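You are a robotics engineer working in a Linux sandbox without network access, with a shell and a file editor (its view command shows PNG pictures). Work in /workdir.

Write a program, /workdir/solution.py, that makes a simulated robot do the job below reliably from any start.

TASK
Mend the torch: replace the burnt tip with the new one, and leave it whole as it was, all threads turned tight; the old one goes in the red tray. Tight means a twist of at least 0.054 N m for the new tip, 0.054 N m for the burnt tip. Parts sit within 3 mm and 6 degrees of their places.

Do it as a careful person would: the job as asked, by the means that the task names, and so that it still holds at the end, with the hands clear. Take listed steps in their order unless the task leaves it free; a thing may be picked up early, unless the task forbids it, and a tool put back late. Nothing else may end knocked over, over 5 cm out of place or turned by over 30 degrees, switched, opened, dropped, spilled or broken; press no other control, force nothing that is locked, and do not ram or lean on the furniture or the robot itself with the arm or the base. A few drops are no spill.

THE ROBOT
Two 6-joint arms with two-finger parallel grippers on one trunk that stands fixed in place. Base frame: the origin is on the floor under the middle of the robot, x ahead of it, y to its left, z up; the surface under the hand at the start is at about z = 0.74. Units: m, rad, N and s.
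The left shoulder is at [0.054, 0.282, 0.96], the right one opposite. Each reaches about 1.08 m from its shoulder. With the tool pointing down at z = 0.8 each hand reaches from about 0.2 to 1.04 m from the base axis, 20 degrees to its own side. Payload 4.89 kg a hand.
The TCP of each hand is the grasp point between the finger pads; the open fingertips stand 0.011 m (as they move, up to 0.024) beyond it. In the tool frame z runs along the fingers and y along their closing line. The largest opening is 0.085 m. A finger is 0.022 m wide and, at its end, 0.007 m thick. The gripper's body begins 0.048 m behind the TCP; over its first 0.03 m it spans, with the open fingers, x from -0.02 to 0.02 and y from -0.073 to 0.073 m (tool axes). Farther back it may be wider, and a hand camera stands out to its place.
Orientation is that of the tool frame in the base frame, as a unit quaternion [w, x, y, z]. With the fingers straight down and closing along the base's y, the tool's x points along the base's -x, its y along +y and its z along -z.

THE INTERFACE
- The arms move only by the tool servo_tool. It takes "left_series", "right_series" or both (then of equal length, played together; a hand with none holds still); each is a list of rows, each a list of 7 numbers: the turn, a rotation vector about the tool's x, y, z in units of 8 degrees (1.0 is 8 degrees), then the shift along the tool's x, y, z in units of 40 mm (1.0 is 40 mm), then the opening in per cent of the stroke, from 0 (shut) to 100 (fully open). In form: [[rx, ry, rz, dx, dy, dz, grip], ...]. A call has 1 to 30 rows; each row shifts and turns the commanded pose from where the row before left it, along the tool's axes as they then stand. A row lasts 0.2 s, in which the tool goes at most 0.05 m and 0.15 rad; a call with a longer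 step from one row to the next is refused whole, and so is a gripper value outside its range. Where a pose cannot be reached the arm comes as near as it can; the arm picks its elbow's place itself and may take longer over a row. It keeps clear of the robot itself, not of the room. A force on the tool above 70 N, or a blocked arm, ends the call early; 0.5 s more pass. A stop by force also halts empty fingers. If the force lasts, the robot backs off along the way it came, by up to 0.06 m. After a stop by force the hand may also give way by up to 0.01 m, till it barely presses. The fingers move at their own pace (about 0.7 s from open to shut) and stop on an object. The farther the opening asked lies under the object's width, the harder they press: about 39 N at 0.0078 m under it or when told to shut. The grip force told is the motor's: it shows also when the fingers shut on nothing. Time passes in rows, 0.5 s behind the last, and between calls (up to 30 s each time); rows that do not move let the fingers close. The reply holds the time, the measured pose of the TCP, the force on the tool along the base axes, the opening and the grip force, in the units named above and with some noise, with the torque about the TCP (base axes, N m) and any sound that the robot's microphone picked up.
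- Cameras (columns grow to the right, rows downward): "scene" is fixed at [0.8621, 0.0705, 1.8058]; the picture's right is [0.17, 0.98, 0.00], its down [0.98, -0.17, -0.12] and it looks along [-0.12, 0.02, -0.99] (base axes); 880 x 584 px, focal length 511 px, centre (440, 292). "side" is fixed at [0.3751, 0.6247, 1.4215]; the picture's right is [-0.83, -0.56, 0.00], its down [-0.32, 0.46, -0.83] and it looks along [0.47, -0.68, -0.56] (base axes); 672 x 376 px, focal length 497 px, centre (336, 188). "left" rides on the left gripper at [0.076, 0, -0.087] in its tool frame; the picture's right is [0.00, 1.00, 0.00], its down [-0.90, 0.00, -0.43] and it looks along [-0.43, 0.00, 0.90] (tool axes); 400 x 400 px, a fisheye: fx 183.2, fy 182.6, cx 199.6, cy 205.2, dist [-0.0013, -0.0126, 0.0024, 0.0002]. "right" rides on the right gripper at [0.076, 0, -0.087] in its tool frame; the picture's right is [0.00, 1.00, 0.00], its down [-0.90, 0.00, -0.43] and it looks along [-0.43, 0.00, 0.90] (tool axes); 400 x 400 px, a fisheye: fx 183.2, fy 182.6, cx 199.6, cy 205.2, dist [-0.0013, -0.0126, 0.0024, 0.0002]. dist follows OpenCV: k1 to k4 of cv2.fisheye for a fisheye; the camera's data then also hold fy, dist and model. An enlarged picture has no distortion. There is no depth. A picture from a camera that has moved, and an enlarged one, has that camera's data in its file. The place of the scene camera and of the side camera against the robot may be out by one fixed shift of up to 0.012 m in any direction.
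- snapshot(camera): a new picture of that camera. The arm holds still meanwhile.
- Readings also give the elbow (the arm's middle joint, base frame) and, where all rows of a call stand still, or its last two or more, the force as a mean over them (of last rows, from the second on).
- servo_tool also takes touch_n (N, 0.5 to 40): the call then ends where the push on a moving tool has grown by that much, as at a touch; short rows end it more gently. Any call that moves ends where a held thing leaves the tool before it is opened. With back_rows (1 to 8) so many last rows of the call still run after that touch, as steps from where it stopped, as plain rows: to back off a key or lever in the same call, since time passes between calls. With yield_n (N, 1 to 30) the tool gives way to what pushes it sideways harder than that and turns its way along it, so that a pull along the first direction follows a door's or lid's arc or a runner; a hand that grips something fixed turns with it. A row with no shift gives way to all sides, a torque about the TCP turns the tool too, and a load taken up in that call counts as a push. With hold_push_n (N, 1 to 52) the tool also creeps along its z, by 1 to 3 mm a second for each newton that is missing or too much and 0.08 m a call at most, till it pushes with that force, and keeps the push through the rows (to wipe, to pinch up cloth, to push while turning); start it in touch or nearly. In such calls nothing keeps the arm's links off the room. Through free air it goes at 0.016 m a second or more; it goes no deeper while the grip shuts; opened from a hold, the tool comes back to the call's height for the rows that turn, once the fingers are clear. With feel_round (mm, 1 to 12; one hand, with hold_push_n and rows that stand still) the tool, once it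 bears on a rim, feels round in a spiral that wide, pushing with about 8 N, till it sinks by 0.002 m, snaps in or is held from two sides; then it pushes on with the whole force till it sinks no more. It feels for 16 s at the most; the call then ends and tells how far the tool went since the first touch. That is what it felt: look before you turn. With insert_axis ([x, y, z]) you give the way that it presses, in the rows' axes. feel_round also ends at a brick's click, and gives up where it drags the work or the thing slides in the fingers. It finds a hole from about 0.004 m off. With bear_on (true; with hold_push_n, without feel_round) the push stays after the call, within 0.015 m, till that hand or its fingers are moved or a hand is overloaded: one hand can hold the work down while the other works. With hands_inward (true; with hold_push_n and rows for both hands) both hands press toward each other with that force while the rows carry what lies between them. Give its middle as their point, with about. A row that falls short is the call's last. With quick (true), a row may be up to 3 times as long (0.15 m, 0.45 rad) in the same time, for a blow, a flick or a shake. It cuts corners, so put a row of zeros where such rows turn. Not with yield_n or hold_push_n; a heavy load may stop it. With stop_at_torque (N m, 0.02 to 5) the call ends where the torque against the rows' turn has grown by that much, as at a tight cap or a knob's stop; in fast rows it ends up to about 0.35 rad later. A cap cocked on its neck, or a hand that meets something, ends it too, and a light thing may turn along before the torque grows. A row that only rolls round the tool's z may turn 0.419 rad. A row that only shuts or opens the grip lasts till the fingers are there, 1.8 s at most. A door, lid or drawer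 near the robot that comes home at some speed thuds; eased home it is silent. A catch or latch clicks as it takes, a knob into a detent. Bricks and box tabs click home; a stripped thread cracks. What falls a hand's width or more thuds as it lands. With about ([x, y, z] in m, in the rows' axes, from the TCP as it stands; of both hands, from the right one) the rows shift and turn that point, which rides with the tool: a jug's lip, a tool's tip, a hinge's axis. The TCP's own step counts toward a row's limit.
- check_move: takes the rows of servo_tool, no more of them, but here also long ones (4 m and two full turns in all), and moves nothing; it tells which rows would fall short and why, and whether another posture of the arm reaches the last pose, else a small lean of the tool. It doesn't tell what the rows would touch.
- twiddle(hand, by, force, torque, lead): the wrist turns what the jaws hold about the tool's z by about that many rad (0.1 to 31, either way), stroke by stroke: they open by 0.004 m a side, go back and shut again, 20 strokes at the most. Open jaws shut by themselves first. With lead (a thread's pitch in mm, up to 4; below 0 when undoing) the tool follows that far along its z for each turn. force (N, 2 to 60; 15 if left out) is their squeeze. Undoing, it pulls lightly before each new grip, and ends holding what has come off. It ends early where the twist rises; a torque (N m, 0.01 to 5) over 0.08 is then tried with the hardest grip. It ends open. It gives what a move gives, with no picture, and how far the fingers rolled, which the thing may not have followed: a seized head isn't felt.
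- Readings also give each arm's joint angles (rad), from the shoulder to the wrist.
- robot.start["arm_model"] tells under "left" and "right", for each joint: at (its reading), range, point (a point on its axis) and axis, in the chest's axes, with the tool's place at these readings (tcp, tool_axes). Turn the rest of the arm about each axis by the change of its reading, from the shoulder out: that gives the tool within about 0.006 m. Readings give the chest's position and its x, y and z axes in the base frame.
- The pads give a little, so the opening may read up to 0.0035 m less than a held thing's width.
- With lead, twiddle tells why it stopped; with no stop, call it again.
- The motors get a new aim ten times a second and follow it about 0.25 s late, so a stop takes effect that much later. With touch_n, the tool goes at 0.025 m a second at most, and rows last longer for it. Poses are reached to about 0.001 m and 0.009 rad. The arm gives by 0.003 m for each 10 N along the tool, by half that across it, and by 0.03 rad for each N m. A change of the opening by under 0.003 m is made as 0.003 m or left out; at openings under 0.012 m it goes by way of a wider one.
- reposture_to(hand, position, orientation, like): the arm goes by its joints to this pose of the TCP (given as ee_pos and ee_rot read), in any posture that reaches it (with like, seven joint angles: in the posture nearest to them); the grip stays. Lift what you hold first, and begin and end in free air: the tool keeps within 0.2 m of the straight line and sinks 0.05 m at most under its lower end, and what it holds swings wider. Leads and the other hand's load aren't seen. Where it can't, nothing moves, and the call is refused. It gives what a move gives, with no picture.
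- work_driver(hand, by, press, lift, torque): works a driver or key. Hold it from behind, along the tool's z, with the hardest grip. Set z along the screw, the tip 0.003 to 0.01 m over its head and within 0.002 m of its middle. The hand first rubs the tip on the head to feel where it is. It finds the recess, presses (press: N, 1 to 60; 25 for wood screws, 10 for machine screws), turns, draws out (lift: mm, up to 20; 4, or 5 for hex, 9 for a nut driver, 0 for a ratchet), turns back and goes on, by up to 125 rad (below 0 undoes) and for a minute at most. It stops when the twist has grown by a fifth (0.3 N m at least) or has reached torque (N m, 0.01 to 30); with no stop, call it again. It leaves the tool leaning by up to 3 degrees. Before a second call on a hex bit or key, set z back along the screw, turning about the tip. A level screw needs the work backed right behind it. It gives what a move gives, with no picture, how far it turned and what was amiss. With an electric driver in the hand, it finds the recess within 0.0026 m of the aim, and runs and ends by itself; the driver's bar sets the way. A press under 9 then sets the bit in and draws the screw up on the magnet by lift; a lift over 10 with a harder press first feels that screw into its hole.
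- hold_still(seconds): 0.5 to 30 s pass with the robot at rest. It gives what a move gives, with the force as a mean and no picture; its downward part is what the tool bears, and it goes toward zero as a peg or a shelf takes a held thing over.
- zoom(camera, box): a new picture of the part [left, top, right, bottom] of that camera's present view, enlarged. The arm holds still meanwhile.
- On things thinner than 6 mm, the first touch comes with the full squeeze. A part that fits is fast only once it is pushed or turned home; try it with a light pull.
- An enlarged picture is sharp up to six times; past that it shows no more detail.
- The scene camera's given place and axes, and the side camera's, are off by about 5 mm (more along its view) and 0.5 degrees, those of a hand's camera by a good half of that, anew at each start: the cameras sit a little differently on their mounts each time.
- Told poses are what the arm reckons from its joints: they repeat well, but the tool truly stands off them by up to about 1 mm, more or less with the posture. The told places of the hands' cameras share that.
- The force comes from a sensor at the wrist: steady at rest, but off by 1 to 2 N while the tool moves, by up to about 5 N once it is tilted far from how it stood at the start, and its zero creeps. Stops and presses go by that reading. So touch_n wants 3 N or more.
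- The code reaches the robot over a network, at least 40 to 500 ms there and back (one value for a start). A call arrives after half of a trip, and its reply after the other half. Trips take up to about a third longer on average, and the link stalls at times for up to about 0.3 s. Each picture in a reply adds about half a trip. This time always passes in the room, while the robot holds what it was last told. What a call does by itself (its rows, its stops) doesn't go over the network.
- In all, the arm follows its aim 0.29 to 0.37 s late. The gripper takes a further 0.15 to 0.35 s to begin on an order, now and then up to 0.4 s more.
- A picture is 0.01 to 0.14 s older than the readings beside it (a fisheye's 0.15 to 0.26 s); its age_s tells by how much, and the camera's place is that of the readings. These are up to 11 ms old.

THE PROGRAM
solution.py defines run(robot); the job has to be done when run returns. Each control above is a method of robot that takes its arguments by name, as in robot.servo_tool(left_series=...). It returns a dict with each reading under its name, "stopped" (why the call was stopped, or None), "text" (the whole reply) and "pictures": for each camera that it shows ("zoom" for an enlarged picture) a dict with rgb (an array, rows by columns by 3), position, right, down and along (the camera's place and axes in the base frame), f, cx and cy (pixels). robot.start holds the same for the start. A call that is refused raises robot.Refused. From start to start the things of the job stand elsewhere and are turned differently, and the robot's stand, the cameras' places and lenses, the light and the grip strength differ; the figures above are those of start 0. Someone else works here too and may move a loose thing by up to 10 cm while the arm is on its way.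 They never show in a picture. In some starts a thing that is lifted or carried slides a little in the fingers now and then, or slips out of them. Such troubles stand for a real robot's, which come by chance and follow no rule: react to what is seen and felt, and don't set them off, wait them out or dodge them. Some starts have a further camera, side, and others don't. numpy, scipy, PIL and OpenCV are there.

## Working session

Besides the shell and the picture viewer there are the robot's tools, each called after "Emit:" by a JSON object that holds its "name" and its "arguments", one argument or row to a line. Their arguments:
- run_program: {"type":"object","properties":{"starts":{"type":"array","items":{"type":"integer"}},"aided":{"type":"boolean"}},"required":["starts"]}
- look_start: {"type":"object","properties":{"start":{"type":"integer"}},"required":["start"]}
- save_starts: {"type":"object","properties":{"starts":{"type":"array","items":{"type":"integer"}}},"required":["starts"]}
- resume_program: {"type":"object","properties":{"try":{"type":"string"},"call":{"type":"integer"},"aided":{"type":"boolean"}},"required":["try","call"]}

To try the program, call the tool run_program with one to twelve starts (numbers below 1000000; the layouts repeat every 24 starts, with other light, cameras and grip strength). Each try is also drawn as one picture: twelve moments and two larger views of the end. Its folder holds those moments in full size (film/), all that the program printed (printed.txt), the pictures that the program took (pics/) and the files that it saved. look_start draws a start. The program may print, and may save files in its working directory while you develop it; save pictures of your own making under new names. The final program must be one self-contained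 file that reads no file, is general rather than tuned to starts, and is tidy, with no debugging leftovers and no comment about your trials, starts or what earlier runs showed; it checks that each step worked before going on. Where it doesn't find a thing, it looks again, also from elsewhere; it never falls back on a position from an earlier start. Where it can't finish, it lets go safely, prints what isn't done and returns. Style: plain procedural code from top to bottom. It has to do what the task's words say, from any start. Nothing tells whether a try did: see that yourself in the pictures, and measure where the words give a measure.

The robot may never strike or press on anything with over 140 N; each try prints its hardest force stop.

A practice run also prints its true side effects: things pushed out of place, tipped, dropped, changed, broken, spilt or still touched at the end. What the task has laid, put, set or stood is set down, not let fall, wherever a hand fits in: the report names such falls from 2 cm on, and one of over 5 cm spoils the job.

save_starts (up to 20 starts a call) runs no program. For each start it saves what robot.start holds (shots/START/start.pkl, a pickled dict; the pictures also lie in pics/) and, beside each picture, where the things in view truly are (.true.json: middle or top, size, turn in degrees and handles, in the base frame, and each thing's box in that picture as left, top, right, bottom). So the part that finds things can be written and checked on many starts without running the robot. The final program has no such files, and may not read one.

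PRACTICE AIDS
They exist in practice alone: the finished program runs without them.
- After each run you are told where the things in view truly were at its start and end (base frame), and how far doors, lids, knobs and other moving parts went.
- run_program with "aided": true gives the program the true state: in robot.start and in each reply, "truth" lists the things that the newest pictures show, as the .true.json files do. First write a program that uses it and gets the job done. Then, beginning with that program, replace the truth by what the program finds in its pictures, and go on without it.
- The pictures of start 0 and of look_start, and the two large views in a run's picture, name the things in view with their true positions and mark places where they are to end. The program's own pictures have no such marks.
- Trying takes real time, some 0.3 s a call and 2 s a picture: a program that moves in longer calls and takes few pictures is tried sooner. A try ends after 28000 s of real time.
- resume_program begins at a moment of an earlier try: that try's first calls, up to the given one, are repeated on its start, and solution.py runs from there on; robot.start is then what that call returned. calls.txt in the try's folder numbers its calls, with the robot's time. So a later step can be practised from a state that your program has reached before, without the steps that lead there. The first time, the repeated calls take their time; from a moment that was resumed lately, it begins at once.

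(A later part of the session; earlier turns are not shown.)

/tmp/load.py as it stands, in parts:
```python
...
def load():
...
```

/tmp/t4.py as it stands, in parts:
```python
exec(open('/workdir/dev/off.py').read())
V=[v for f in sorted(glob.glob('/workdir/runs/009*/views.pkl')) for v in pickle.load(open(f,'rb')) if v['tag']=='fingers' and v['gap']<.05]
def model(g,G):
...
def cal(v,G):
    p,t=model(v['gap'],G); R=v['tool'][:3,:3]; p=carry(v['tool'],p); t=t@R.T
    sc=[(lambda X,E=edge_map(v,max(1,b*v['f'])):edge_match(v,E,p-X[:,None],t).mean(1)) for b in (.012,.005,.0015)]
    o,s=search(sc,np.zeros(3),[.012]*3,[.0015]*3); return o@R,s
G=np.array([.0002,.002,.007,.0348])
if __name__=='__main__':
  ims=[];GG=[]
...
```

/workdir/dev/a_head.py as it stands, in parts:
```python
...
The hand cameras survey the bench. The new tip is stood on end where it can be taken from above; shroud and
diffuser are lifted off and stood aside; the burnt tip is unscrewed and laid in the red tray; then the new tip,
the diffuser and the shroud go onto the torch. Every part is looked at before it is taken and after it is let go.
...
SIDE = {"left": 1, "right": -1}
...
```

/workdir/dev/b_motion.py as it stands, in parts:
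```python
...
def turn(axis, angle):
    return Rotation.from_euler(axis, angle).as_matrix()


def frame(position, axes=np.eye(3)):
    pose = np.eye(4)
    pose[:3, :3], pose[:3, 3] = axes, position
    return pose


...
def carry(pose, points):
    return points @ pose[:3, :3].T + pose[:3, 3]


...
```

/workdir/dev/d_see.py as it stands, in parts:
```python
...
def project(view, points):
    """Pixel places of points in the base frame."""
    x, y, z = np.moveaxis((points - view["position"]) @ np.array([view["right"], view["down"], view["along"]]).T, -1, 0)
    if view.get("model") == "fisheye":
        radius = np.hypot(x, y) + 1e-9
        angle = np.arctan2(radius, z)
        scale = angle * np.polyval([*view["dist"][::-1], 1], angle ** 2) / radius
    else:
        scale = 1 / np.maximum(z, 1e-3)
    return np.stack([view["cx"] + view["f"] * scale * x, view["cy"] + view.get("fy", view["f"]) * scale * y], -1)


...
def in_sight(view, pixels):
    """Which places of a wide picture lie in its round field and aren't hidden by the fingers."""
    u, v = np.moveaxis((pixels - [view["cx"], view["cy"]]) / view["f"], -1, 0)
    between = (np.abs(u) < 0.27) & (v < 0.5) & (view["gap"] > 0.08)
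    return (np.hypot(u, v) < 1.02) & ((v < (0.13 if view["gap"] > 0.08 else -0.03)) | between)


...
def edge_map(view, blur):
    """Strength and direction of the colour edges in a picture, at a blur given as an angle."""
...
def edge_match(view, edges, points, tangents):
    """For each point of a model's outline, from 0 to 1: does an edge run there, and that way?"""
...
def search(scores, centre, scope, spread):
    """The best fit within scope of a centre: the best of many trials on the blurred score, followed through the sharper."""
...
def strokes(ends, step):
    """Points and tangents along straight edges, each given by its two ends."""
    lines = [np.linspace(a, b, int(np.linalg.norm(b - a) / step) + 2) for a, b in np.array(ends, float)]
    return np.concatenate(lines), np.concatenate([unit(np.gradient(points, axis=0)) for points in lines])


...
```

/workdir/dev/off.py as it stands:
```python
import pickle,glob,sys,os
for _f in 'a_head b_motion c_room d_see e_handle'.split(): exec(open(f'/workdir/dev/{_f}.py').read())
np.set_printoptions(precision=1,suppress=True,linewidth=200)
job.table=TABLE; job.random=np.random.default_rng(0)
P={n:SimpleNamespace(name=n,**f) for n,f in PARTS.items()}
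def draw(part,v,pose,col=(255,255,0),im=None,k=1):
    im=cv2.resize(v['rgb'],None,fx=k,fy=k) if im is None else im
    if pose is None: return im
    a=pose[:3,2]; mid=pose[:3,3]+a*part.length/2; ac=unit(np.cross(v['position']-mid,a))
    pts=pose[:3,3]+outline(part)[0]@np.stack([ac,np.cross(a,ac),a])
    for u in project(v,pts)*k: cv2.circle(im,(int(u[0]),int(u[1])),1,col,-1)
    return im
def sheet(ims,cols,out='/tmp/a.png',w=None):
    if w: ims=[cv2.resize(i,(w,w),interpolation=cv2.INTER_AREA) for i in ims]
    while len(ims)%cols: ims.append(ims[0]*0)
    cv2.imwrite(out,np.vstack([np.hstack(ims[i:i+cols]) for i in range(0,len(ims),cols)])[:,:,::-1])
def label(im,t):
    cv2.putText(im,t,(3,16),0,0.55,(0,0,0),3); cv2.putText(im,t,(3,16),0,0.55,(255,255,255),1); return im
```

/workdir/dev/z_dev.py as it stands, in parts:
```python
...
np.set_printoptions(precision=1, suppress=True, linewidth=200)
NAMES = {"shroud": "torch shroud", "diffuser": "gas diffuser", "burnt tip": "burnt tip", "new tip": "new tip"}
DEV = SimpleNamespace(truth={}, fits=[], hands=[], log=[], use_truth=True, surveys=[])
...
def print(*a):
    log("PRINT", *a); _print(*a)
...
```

View /tmp/a.png

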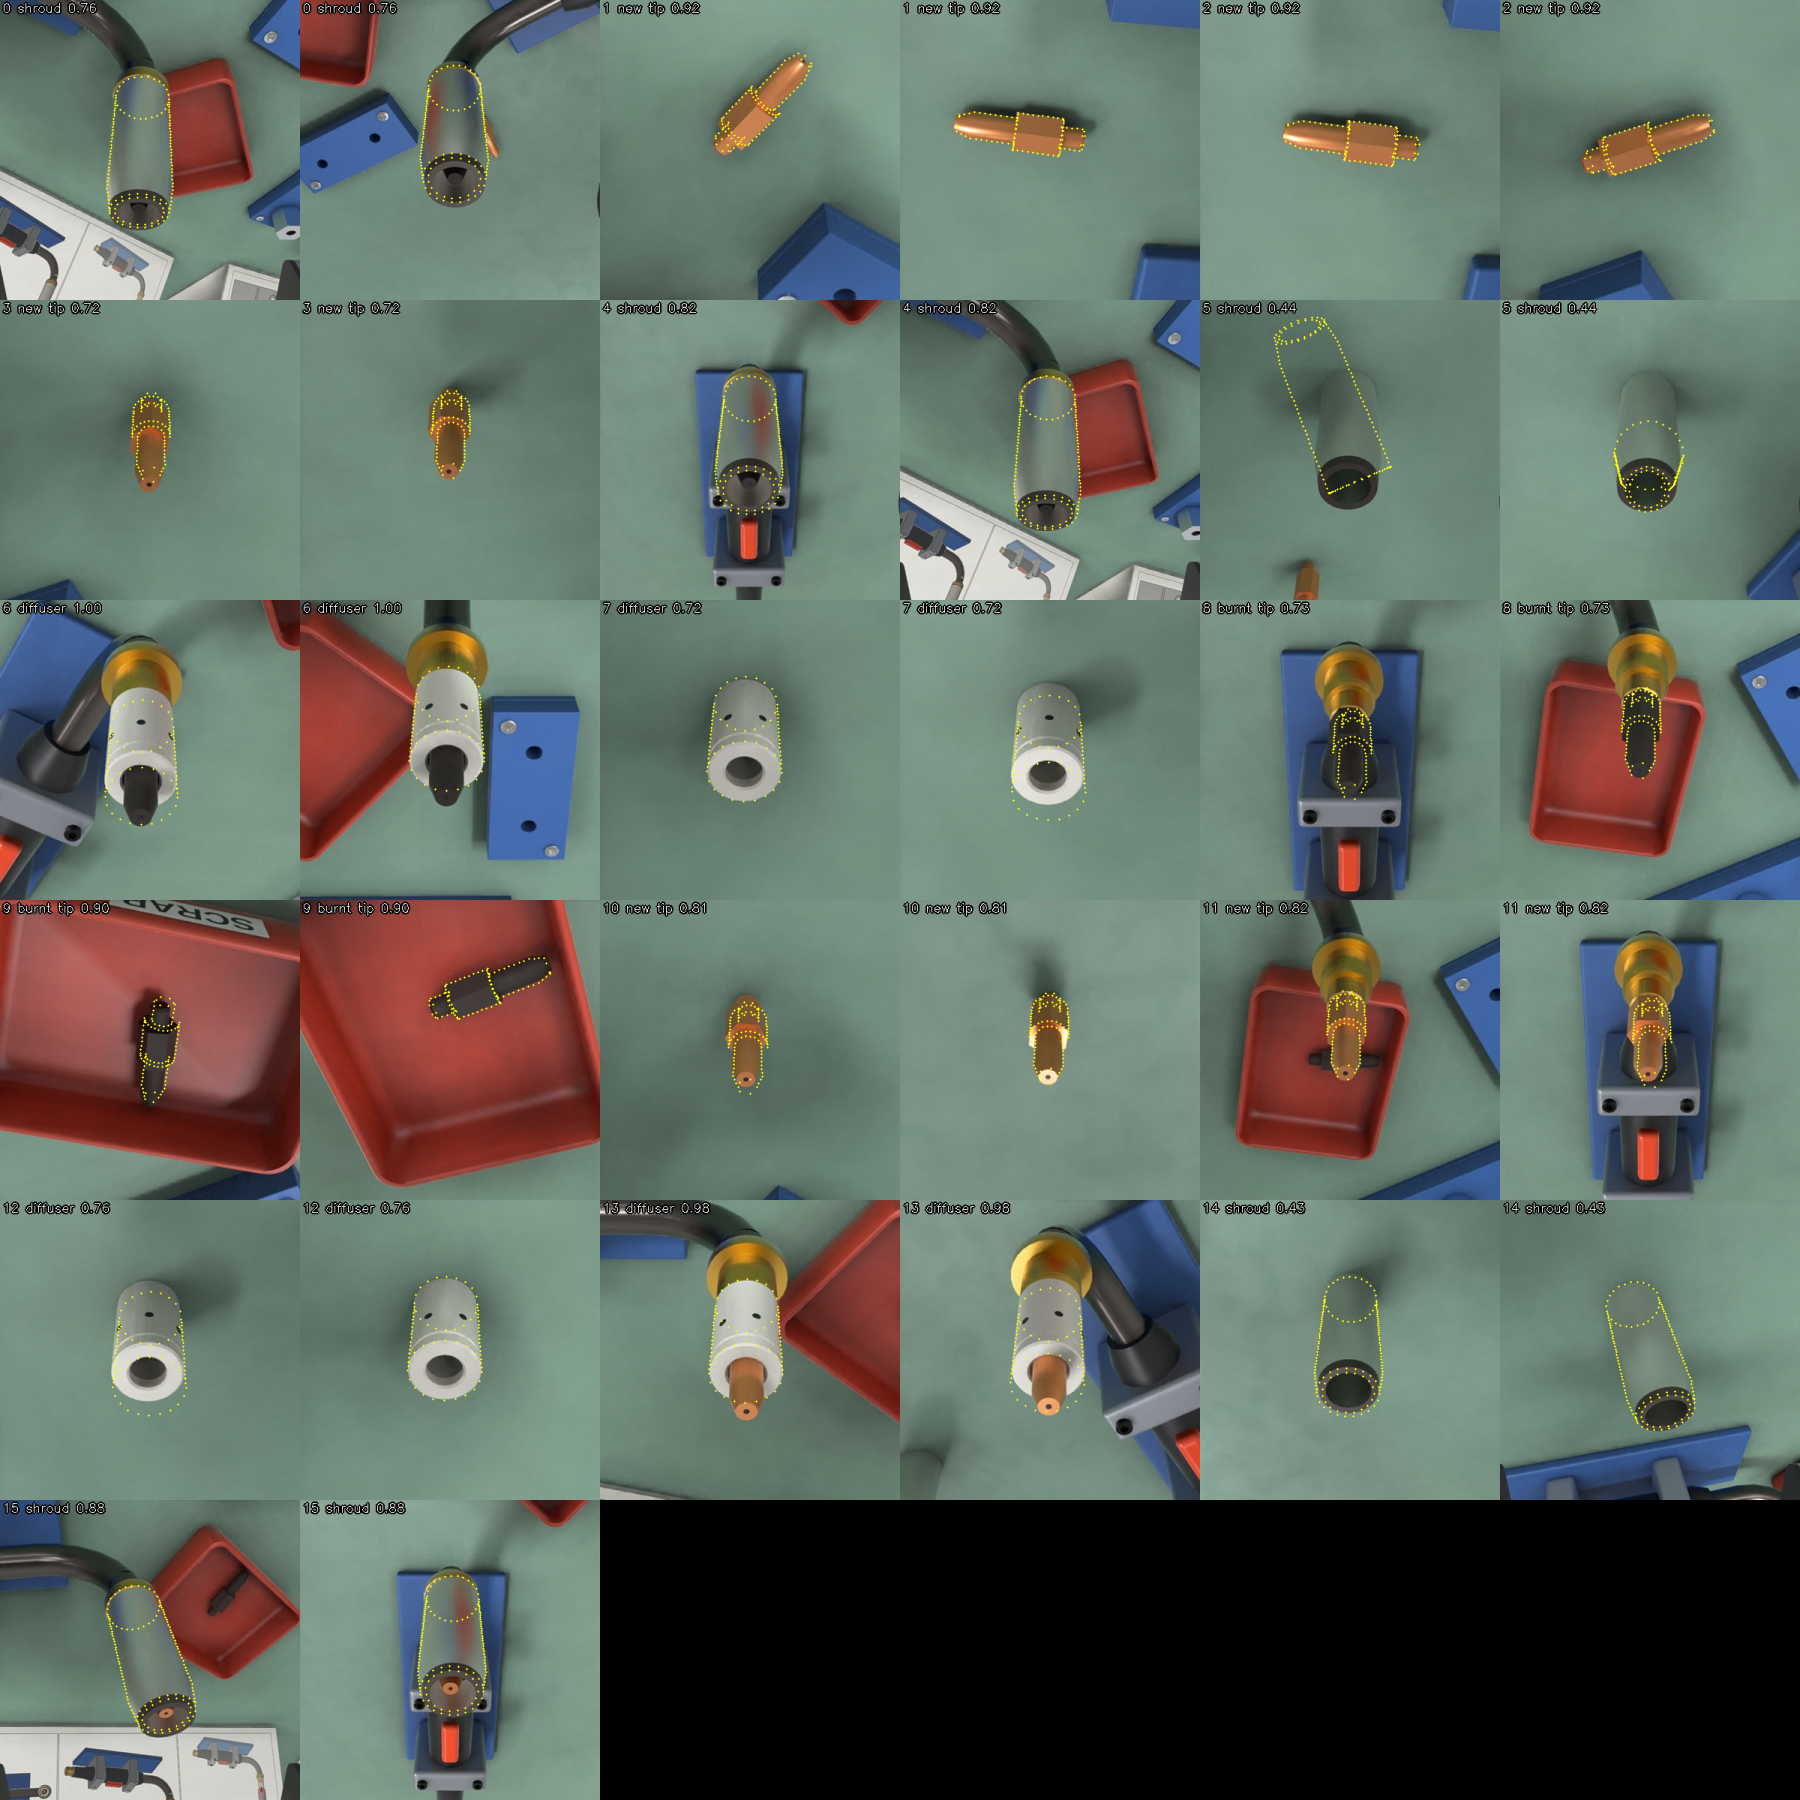

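```bash
cd /workdir; cat > /tmp/t6.py <<'E'
exec(open('/tmp/t4.py').read().split("if __name__")[0])
np.set_printoptions(precision=2)
out=[]
for f in sorted(glob.glob('/workdir/runs/009*/views.pkl')):
    W=pickle.load(open(f,'rb')); T={t['name']:t for v in W for t in v['truth'] if 'centre' in t}
    A=np.array(T['torch shroud']['centre']); A[2]=.74
    tr=T['red tray']; F=frame([*tr['centre'][:2],.77],turn('z',np.radians(tr['yaw'])))
    e=[(A+[s*.04,-.032,.008],A+[s*.04,-.22,.008]) for s in(1,-1)]+[(A+[-.04,y,.008],A+[.04,y,.008]) for y in(-.032,-.22)]
    e+=[(A+[-.028,y,.061],A+[.028,y,.061]) for y in(-.092,-.111,-.171,-.19)]
    e+=[(carry(F,np.array([-.05,s*.045,0])),carry(F,np.array([.05,s*.045,0]))) for s in(1,-1)]+[(carry(F,np.array([s*.06,-.035,0])),carry(F,np.array([s*.06,.035,0]))) for s in(1,-1)]
    p,t=strokes(e,.004)
    for h in SIDE:
        fv=[v for v in W if v['tag']=='fingers' and v['hand']==h][1]; d,_=cal(fv,G)
        S=[dict(v,position=v['position']+v['tool'][:3,:3]@d) for v in W if v['tag']=='survey' and v['hand']==h]
        def mk(b):
            E=[edge_map(v,b) for v in S]
            def sc(X):
                tot=0
                for v,e in zip(S,E):
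                    R=v['tool'][:3,:3]; c=carry(v['tool'],np.array([0,0,.012])); ok=in_sight(v,project(v,p))
                    if ok.sum()<10: continue
                    M=Rotation.from_rotvec(X@np.array([v['right'],v['down'],v['along']])).as_matrix()
                    q=c+np.einsum('nij,mj->nmi',M,p[ok]-c)
                    tot=tot+edge_match(v,e,q,t[ok]).sum(1)
                return tot
            return sc
        o,s=search([mk(b) for b in(.015,.008,.005)],[0,0,0],[.03,.03,.01],[.004]*3)
        print(f[-12:-10],h,'mount',d*1e3,'rot deg',np.degrees(o)); out.append([*d*1e3,*np.degrees(o)])
out=np.array(out); print(out.mean(0),out.std(0)); print(np.corrcoef(out.T))
E
python3 /tmp/t6.py
```

```text
Still running in the background as job /tmp/bash_jobs.1000/0fb9a27786f5 (pid 2921).
```

```bash
cat /tmp/bash_jobs.1000/0fb9a27786f5/stdout; cat /tmp/bash_jobs.1000/0fb9a27786f5/stderr; top -bn1 | head -12
```

```text
12 left mount [4.48 0.03 4.42] rot deg [ 0.19 -0.22 -0.05]
12 right mount [-12.21  -1.64 -13.64] rot deg [-2.38 -0.52 -0.6 ]
13 left mount [-3.29  1.35 -5.72] rot deg [-0.49 -0.17 -0.11]
13 right mount [-10.92  -0.71 -12.  ] rot deg [-2.2  -0.06 -0.25]
16 left mount [13.24 -3.7  -3.72] rot deg [ 2.59 -0.16 -0.33]
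16 right mount [  5.36   4.56 -12.36] rot deg [0.12 0.42 0.14]
17 left mount [-10.03   0.44  -9.63] rot deg [-2.18  0.97  0.65]
17 right mount [-10.98   0.47  -6.17] rot deg [-2.38  0.15 -0.31]
19 left mount [14.73  0.09  2.45] rot deg [ 2.93 -0.62 -0.63]
19 right mount [18.75 -3.69 -4.57] rot deg [ 3.13 -0.7   0.27]
20 left mount [12.42  1.76  1.75] rot deg [ 1.24 -0.66 -0.1 ]
20 right mount [-11.64  -2.28 -11.31] rot deg [-2.99 -0.01 -0.02]
21 left mount [12.31 -1.18 -8.11] rot deg [ 1.86 -1.26 -0.41]
21 right mount [20.52 -0.89 -5.32] rot deg [ 3.35 -0.74 -0.62]
23 left mount [-12.48   2.03 -13.01] rot deg [-2.22  1.37  0.15]
23 right mount [-1.64 -1.02 -9.43] rot deg [-1.26 -1.42  0.03]
26 left mount [  9.71   0.96 -10.85] rot deg [ 2.25  0.12 -0.12]
26 right mount [ -6.01  -2.16 -10.4 ] rot deg [-2.28  0.09  0.12]
t4 left mount [-13.88   0.6   -6.26] rot deg [-2.12 -0.1   0.09]
t4 right mount [-11.23  -2.87 -14.75] rot deg [-2.05  0.29  0.17]
t5 left mount [12.58 -1.74 -0.93] rot deg [ 2.42 -0.73 -0.49]
t5 right mount [-9.62 -0.28 -9.47] rot deg [-1.24 -0.47 -0.62]
t6 left mount [-7.95  0.24 -5.11] rot deg [-0.83 -0.21 -0.09]
t6 right mount [-13.24   0.79  -7.21] rot deg [-2.13  0.6  -0.19]
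[-0.46 -0.37 -7.14 -0.28 -0.17 -0.14] [11.63  1.87  5.07  2.12  0.63  0.32]
[[ 1.   -0.15  0.57  0.97 -0.54 -0.28]
 [-0.15  1.    0.01 -0.14  0.38  0.14]
 [ 0.57  0.01  1.    0.57 -0.39 -0.26]
 [ 0.97 -0.14  0.57  1.   -0.5  -0.35]
 [-0.54  0.38 -0.39 -0.5   1.    0.52]
 [-0.28  0.14 -0.26 -0.35  0.52  1.  ]]
top - 14:12:39 up  1:48,  0 users,  load average: 0.92, 0.88, 0.54
Tasks: 80 total, 1 running, 79 sleep, 0 d-sleep, 0 stopped, 0 zombie
%Cpu(s):  2.4 us,  2.4 sy,  0.0 ni, 95.2 id,  0.0 wa,  0.0 hi,  0.0 si,  0.0 st 
MiB Mem :   3984.7 total,   3681.5 free,    300.4 used,    222.9 buff/cache     
MiB Swap:      0.0 total,      0.0 free,      0.0 used.   3684.3 avail Mem 

  PID USER      PR  NI    VIRT    RES    SHR S  %CPU  %MEM     TIME+ COMMAND
  442 root      20   0   24268  18576   5548 S   4.9   0.5   0:47.65 python3.13
    1 root      10 -10   65692  13220   9984 S   0.0   0.3   0:19.91 process_a+
    2 root      20   0       0      0      0 S   0.0   0.0   0:00.00 kthreadd
    3 root      20   0       0      0      0 S   0.0   0.0   0:00.00 pool_work+
    4 root       0 -20       0      0      0 I   0.0   0.0   0:00.00 kworker/R+
```

```bash
cd /workdir; sed -i "s/edge_map(v,max(1,b\*v\['f'\]))/edge_map(v,b)/" /tmp/t4.py; time python3 /tmp/t6.py
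```

```text
12 left mount [ 4.59 -1.32 -0.51] rot deg [ 0.18 -0.06 -0.06]
12 right mount [ 2.3   1.37 -1.08] rot deg [ 0.38  0.18 -0.08]
13 left mount [0.88 0.46 0.8 ] rot deg [ 0.39 -0.15 -0.38]
13 right mount [ 4.7  -0.86 -7.05] rot deg [ 0.87  0.21 -0.29]
16 left mount [0.99 1.52 2.65] rot deg [0.11 0.11 0.12]
16 right mount [ 5.28  0.08 -3.28] rot deg [0.14 0.13 0.01]
17 left mount [ 3.08 -2.68 -4.44] rot deg [0.02 0.35 0.12]
17 right mount [ 3.67 -1.95 -0.99] rot deg [ 0.06 -0.   -0.07]
19 left mount [0.74 0.18 1.88] rot deg [ 0.41 -0.12 -0.3 ]
19 right mount [1.55 1.67 0.23] rot deg [ 0.08 -0.04  0.37]
20 left mount [ 3.6   0.8  -1.83] rot deg [ 0.01 -0.39  0.03]
20 right mount [ 3.98 -0.78 -4.46] rot deg [0.28 0.1  0.15]
21 left mount [ 2.87  2.55 -6.61] rot deg [ 0.23 -0.42  0.  ]
21 right mount [ 5.33  1.73 -8.49] rot deg [ 0.36 -0.4  -0.22]
23 left mount [1.8  0.54 1.72] rot deg [ 0.47  0.31 -0.44]
23 right mount [4.35 1.23 6.51] rot deg [ 0.76 -0.52  0.17]
26 left mount [-0.57 -2.13 -0.52] rot deg [ 0.39  0.24 -0.41]
26 right mount [ 6.78 -2.27 -3.2 ] rot deg [0.43 0.25 0.12]
t4 left mount [ 0.35 -0.24 -3.12] rot deg [ 0.35 -0.18 -0.22]
t4 right mount [ 1.07 -6.17 -0.69] rot deg [ 0.24 -0.03  0.23]
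t5 left mount [2.27 0.22 0.34] rot deg [ 0.64 -0.12 -0.18]
t5 right mount [-1.19  0.98  4.05] rot deg [ 0.2   0.   -0.33]
t6 left mount [-0.22  1.1   6.33] rot deg [ 0.48 -0.05 -0.21]
t6 right mount [-1.27 -0.1   3.22] rot deg [ 0.11  0.4  -0.13]
[ 2.37 -0.17 -0.77  0.32 -0.01 -0.08] [2.16 1.86 3.83 0.22 0.25 0.22]
[[ 1.   -0.07 -0.57  0.14 -0.17  0.37]
 [-0.07  1.    0.14  0.09 -0.4  -0.17]
 [-0.57  0.14  1.    0.07  0.02 -0.08]
 [ 0.14  0.09  0.07  1.   -0.12 -0.38]
 [-0.17 -0.4   0.02 -0.12  1.   -0.11]
 [ 0.37 -0.17 -0.08 -0.38 -0.11  1.  ]]
real	0m53.986s
user	0m52.022s
sys	0m2.588s
```

```bash
cd /workdir; ls; ls dev runs; cat dev/mk.sh; cat dev/a_head.py dev/b_motion.py
```

```text
dev
mont.py
pics
runs
shots
solution.py
start0
dev:
a_head.py
b_motion.py
c_room.py
d_see.py
e1.py
e2.py
e3.py
e4.py
e5.py
e6.py
e7.py
e_handle.py
explib.py
mk.sh
off.py
p1_motion.py
p2_rough.py
showfit.py
vis0.py
x0.py
z_dev.py

runs:
003_start15
004_start14
005_start14
006_start14
007_start11
008_start16
008_start17
008_start2
008_start9
009_start12
009_start13
009_start16
009_start17
009_start19
009_start20
009_start21
009_start23
009_start26
009_start4
009_start5
009_start6
010_start14
011_start14
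012_start23
013_start14
014_start14
015_start23
016_start23
cd /workdir/dev; cat a_head.py b_motion.py c_room.py d_see.py e_handle.py $1 > ../solution.py
"""Replace the burnt tip of a welding torch.

The hand cameras survey the bench. The new tip is stood on end where it can be taken from above; shroud and
diffuser are lifted off and stood aside; the burnt tip is unscrewed and laid in the red tray; then the new tip,
the diffuser and the shroud go onto the torch. Every part is looked at before it is taken and after it is let go.
"""
from itertools import product
from types import SimpleNamespace

import cv2
import numpy as np
from scipy import ndimage
from scipy.spatial import cKDTree
from scipy.spatial.transform import Rotation

UP = np.array([0.0, 0.0, 1.0])
DOWN = np.diag([-1.0, 1.0, -1.0])       # tool axes with the fingers straight down
SIDE = {"left": 1, "right": -1}
STROKE = 0.085
CAMERA = np.array([0.076, 0.0, -0.087])
TABLE = 0.74
HEADINGS = np.radians(np.arange(0, 360, 30))

# A part's frame has its origin at the foot and z along the part. Profile: (height, radius) in mm. Hold: height of
# the TCP over the foot when taken from above. Seat: height of the foot over the bench when on the torch.
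TIP_PROFILE = [(0, 3.2), (0.6, 3.75), (8, 3.75), (8, 6.5), (24, 6.5), (24, 4.5), (39, 4.5), (44, 2.9)]
PARTS = {
    "shroud": dict(colour="steel", profile=[(0, 13.5), (58, 13.5), (69, 11.7), (69, 9.7)],
                   length=0.069, width=0.027, hold=0.055, seat=0.095, push=20, sure=0.3),
    "diffuser": dict(colour="white", profile=[(0, 10), (34, 10)],
                     length=0.034, width=0.02, hold=0.032, seat=0.113, push=8, sure=0.3),
    "burnt tip": dict(colour="dark", profile=TIP_PROFILE, length=0.044, width=0.012, hold=0.035, seat=0.117, push=8, sure=0.3),
    "new tip": dict(colour="copper", profile=TIP_PROFILE, length=0.044, width=0.012, hold=0.035, seat=0.117, push=8, sure=0.3),
}
PITCH = 1.25                            # of the tip's thread, in mm
THREAD = 0.005                          # how far the tip sinks as it is screwed home
TIGHT = 0.1                             # N m

job = SimpleNamespace()                 # all that is known of the robot and the bench


class Trouble(Exception):
    """A step did not work out."""


# ---------------------------------------------------------------- poses

def turn(axis, angle):
    return Rotation.from_euler(axis, angle).as_matrix()


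def frame(position, axes=np.eye(3)):
    pose = np.eye(4)
    pose[:3, :3], pose[:3, 3] = axes, position
    return pose


def shifted(pose, by):
    return frame(pose[:3, 3] + by, pose[:3, :3])


def difference(start, end):
    return end[:3, 3] - start[:3, 3], Rotation.from_matrix(start[:3, :3].T @ end[:3, :3]).as_rotvec()


def carry(pose, points):
    return points @ pose[:3, :3].T + pose[:3, 3]


def unit(vectors):
    return vectors / (np.linalg.norm(vectors, axis=-1, keepdims=True) + 1e-12)


def shoulder(hand):
    return np.array([0.06, 0.42 * SIDE[hand], 0.96])


def bearing(hand, place):
    x, y, _ = place - shoulder(hand)
    return np.arctan2(y, x)


def posture_of(hand, pose):
    """Arm heading, the wrist's reach and height, and the tool's pitch, lean and roll."""
    wrist = pose[:3, 3] - 0.242 * pose[:3, 2] - shoulder(hand)
    heading = np.arctan2(wrist[1], wrist[0]) + SIDE[hand] * np.arcsin(min(1, 0.134 / np.hypot(*wrist[:2])))
    back = turn("z", -heading)
    pitch, lean, roll = Rotation.from_matrix(back @ pose[:3, :3] @ DOWN).as_euler("YXZ")
    reach, _, height = back @ wrist - 0.1 * turn("y", pitch)[:, 0]
    return np.array([heading, reach, height, pitch, lean, roll])


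def pose_of(hand, posture):
    heading, reach, height, pitch, lean, roll = posture
    axes = turn("z", heading) @ turn("YXZ", [pitch, lean, roll]) @ DOWN
    wrist = np.array([reach, -0.134 * SIDE[hand], height]) + 0.1 * turn("y", pitch)[:, 0]
    return frame(shoulder(hand) + turn("z", heading) @ wrist + 0.242 * axes[:, 2], axes)


def reachable(hand, pose):
    heading, reach, height, pitch, lean, roll = posture_of(hand, pose)
    return (reach > 0.12 and np.hypot(reach, height) < 0.808 and abs(heading) < 1.2
            and abs(pitch) < 1.0 and abs(lean) < 0.9 and abs(roll) < 2.95)


def fingertip(gap):
    """How far the fingertips stand beyond the TCP at this opening."""
    return -0.0334 + np.sqrt(0.0573 ** 2 - (gap / 2 - 0.0064) ** 2)


# ---------------------------------------------------------------- moving

def call(control, **arguments):
    reply = getattr(job.robot, control)(**arguments)
    if "left_ee_pos" in reply:
        job.readings = reply
    return reply


def tool(hand):
    w, x, y, z = job.readings[hand + "_ee_rot"]
    return frame(job.readings[hand + "_ee_pos"], Rotation.from_quat([x, y, z, w]).as_matrix())


def gap(hand):
    return job.readings[hand + "_finger_gap"]


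def swing(hand, pose):
    """A measure of how much the arm has to move to get to a pose."""
    return np.abs(posture_of(hand, pose) - posture_of(hand, tool(hand))).sum()


def row(hand, start, end):
    step = np.linalg.inv(start) @ end
    rotation = Rotation.from_matrix(step[:3, :3]).as_rotvec()
    return [*(rotation / np.radians(8)).tolist(), *(step[:3, 3] / 0.04).tolist(), 100 * job.opening[hand] / STROKE]


def play(hand, poses, **options):
    """Lead the tool through poses, the first of which is where it stands. Tells why it stopped, if it did."""
    rows = [row(hand, a, b) for a, b in zip(poses, poses[1:])]
    for first in range(0, len(rows), 30):
        stopped = call("servo_tool", **{hand + "_series": rows[first:first + 30]}, **options)["stopped"]
        if stopped:
            return stopped
    return None


def line(start, end, step):
    shift, rotation = difference(start, end)
    count = int(max(np.linalg.norm(shift) / step, np.linalg.norm(rotation) / 0.12)) + 1
    return [frame(start[:3, 3] + t * shift, start[:3, :3] @ Rotation.from_rotvec(t * rotation).as_matrix())
            for t in np.linspace(0, 1, count + 1)]


def sweep(hand, start, end):
    """Poses from start to end along the arm's own joints, which keeps within their ranges."""
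    a, b = posture_of(hand, start), posture_of(hand, end)
    change = np.abs(b - a)
    distance = 0.9 * change[0] + np.hypot(*change[1:3]) + 0.27 * np.hypot(*change[3:5])
    count = int(max(distance / 0.04, (change[0] + change[5] + np.hypot(*change[3:5])) / 0.14)) + 1
    return [pose_of(hand, a + t * (b - a)) for t in np.linspace(0, 1, count + 1)]


def move(hand, goal, step=0.02, **options):
    return play(hand, line(tool(hand), goal, step), **options)


def settle(hand, goal):
    """Work off what is left of the way to a pose, by parts, since the joints have some play."""
    for _ in range(3):
        start = tool(hand)
        shift, rotation = difference(start, goal)
        if np.linalg.norm(shift) < 0.0005 and np.linalg.norm(rotation) < 0.008:
            return
        move(hand, frame(start[:3, 3] + 0.6 * shift, start[:3, :3] @ Rotation.from_rotvec(0.6 * rotation).as_matrix()))


def set_opening(hand, width):
    job.opening[hand] = float(width)
    play(hand, [np.eye(4)] * 4)
```

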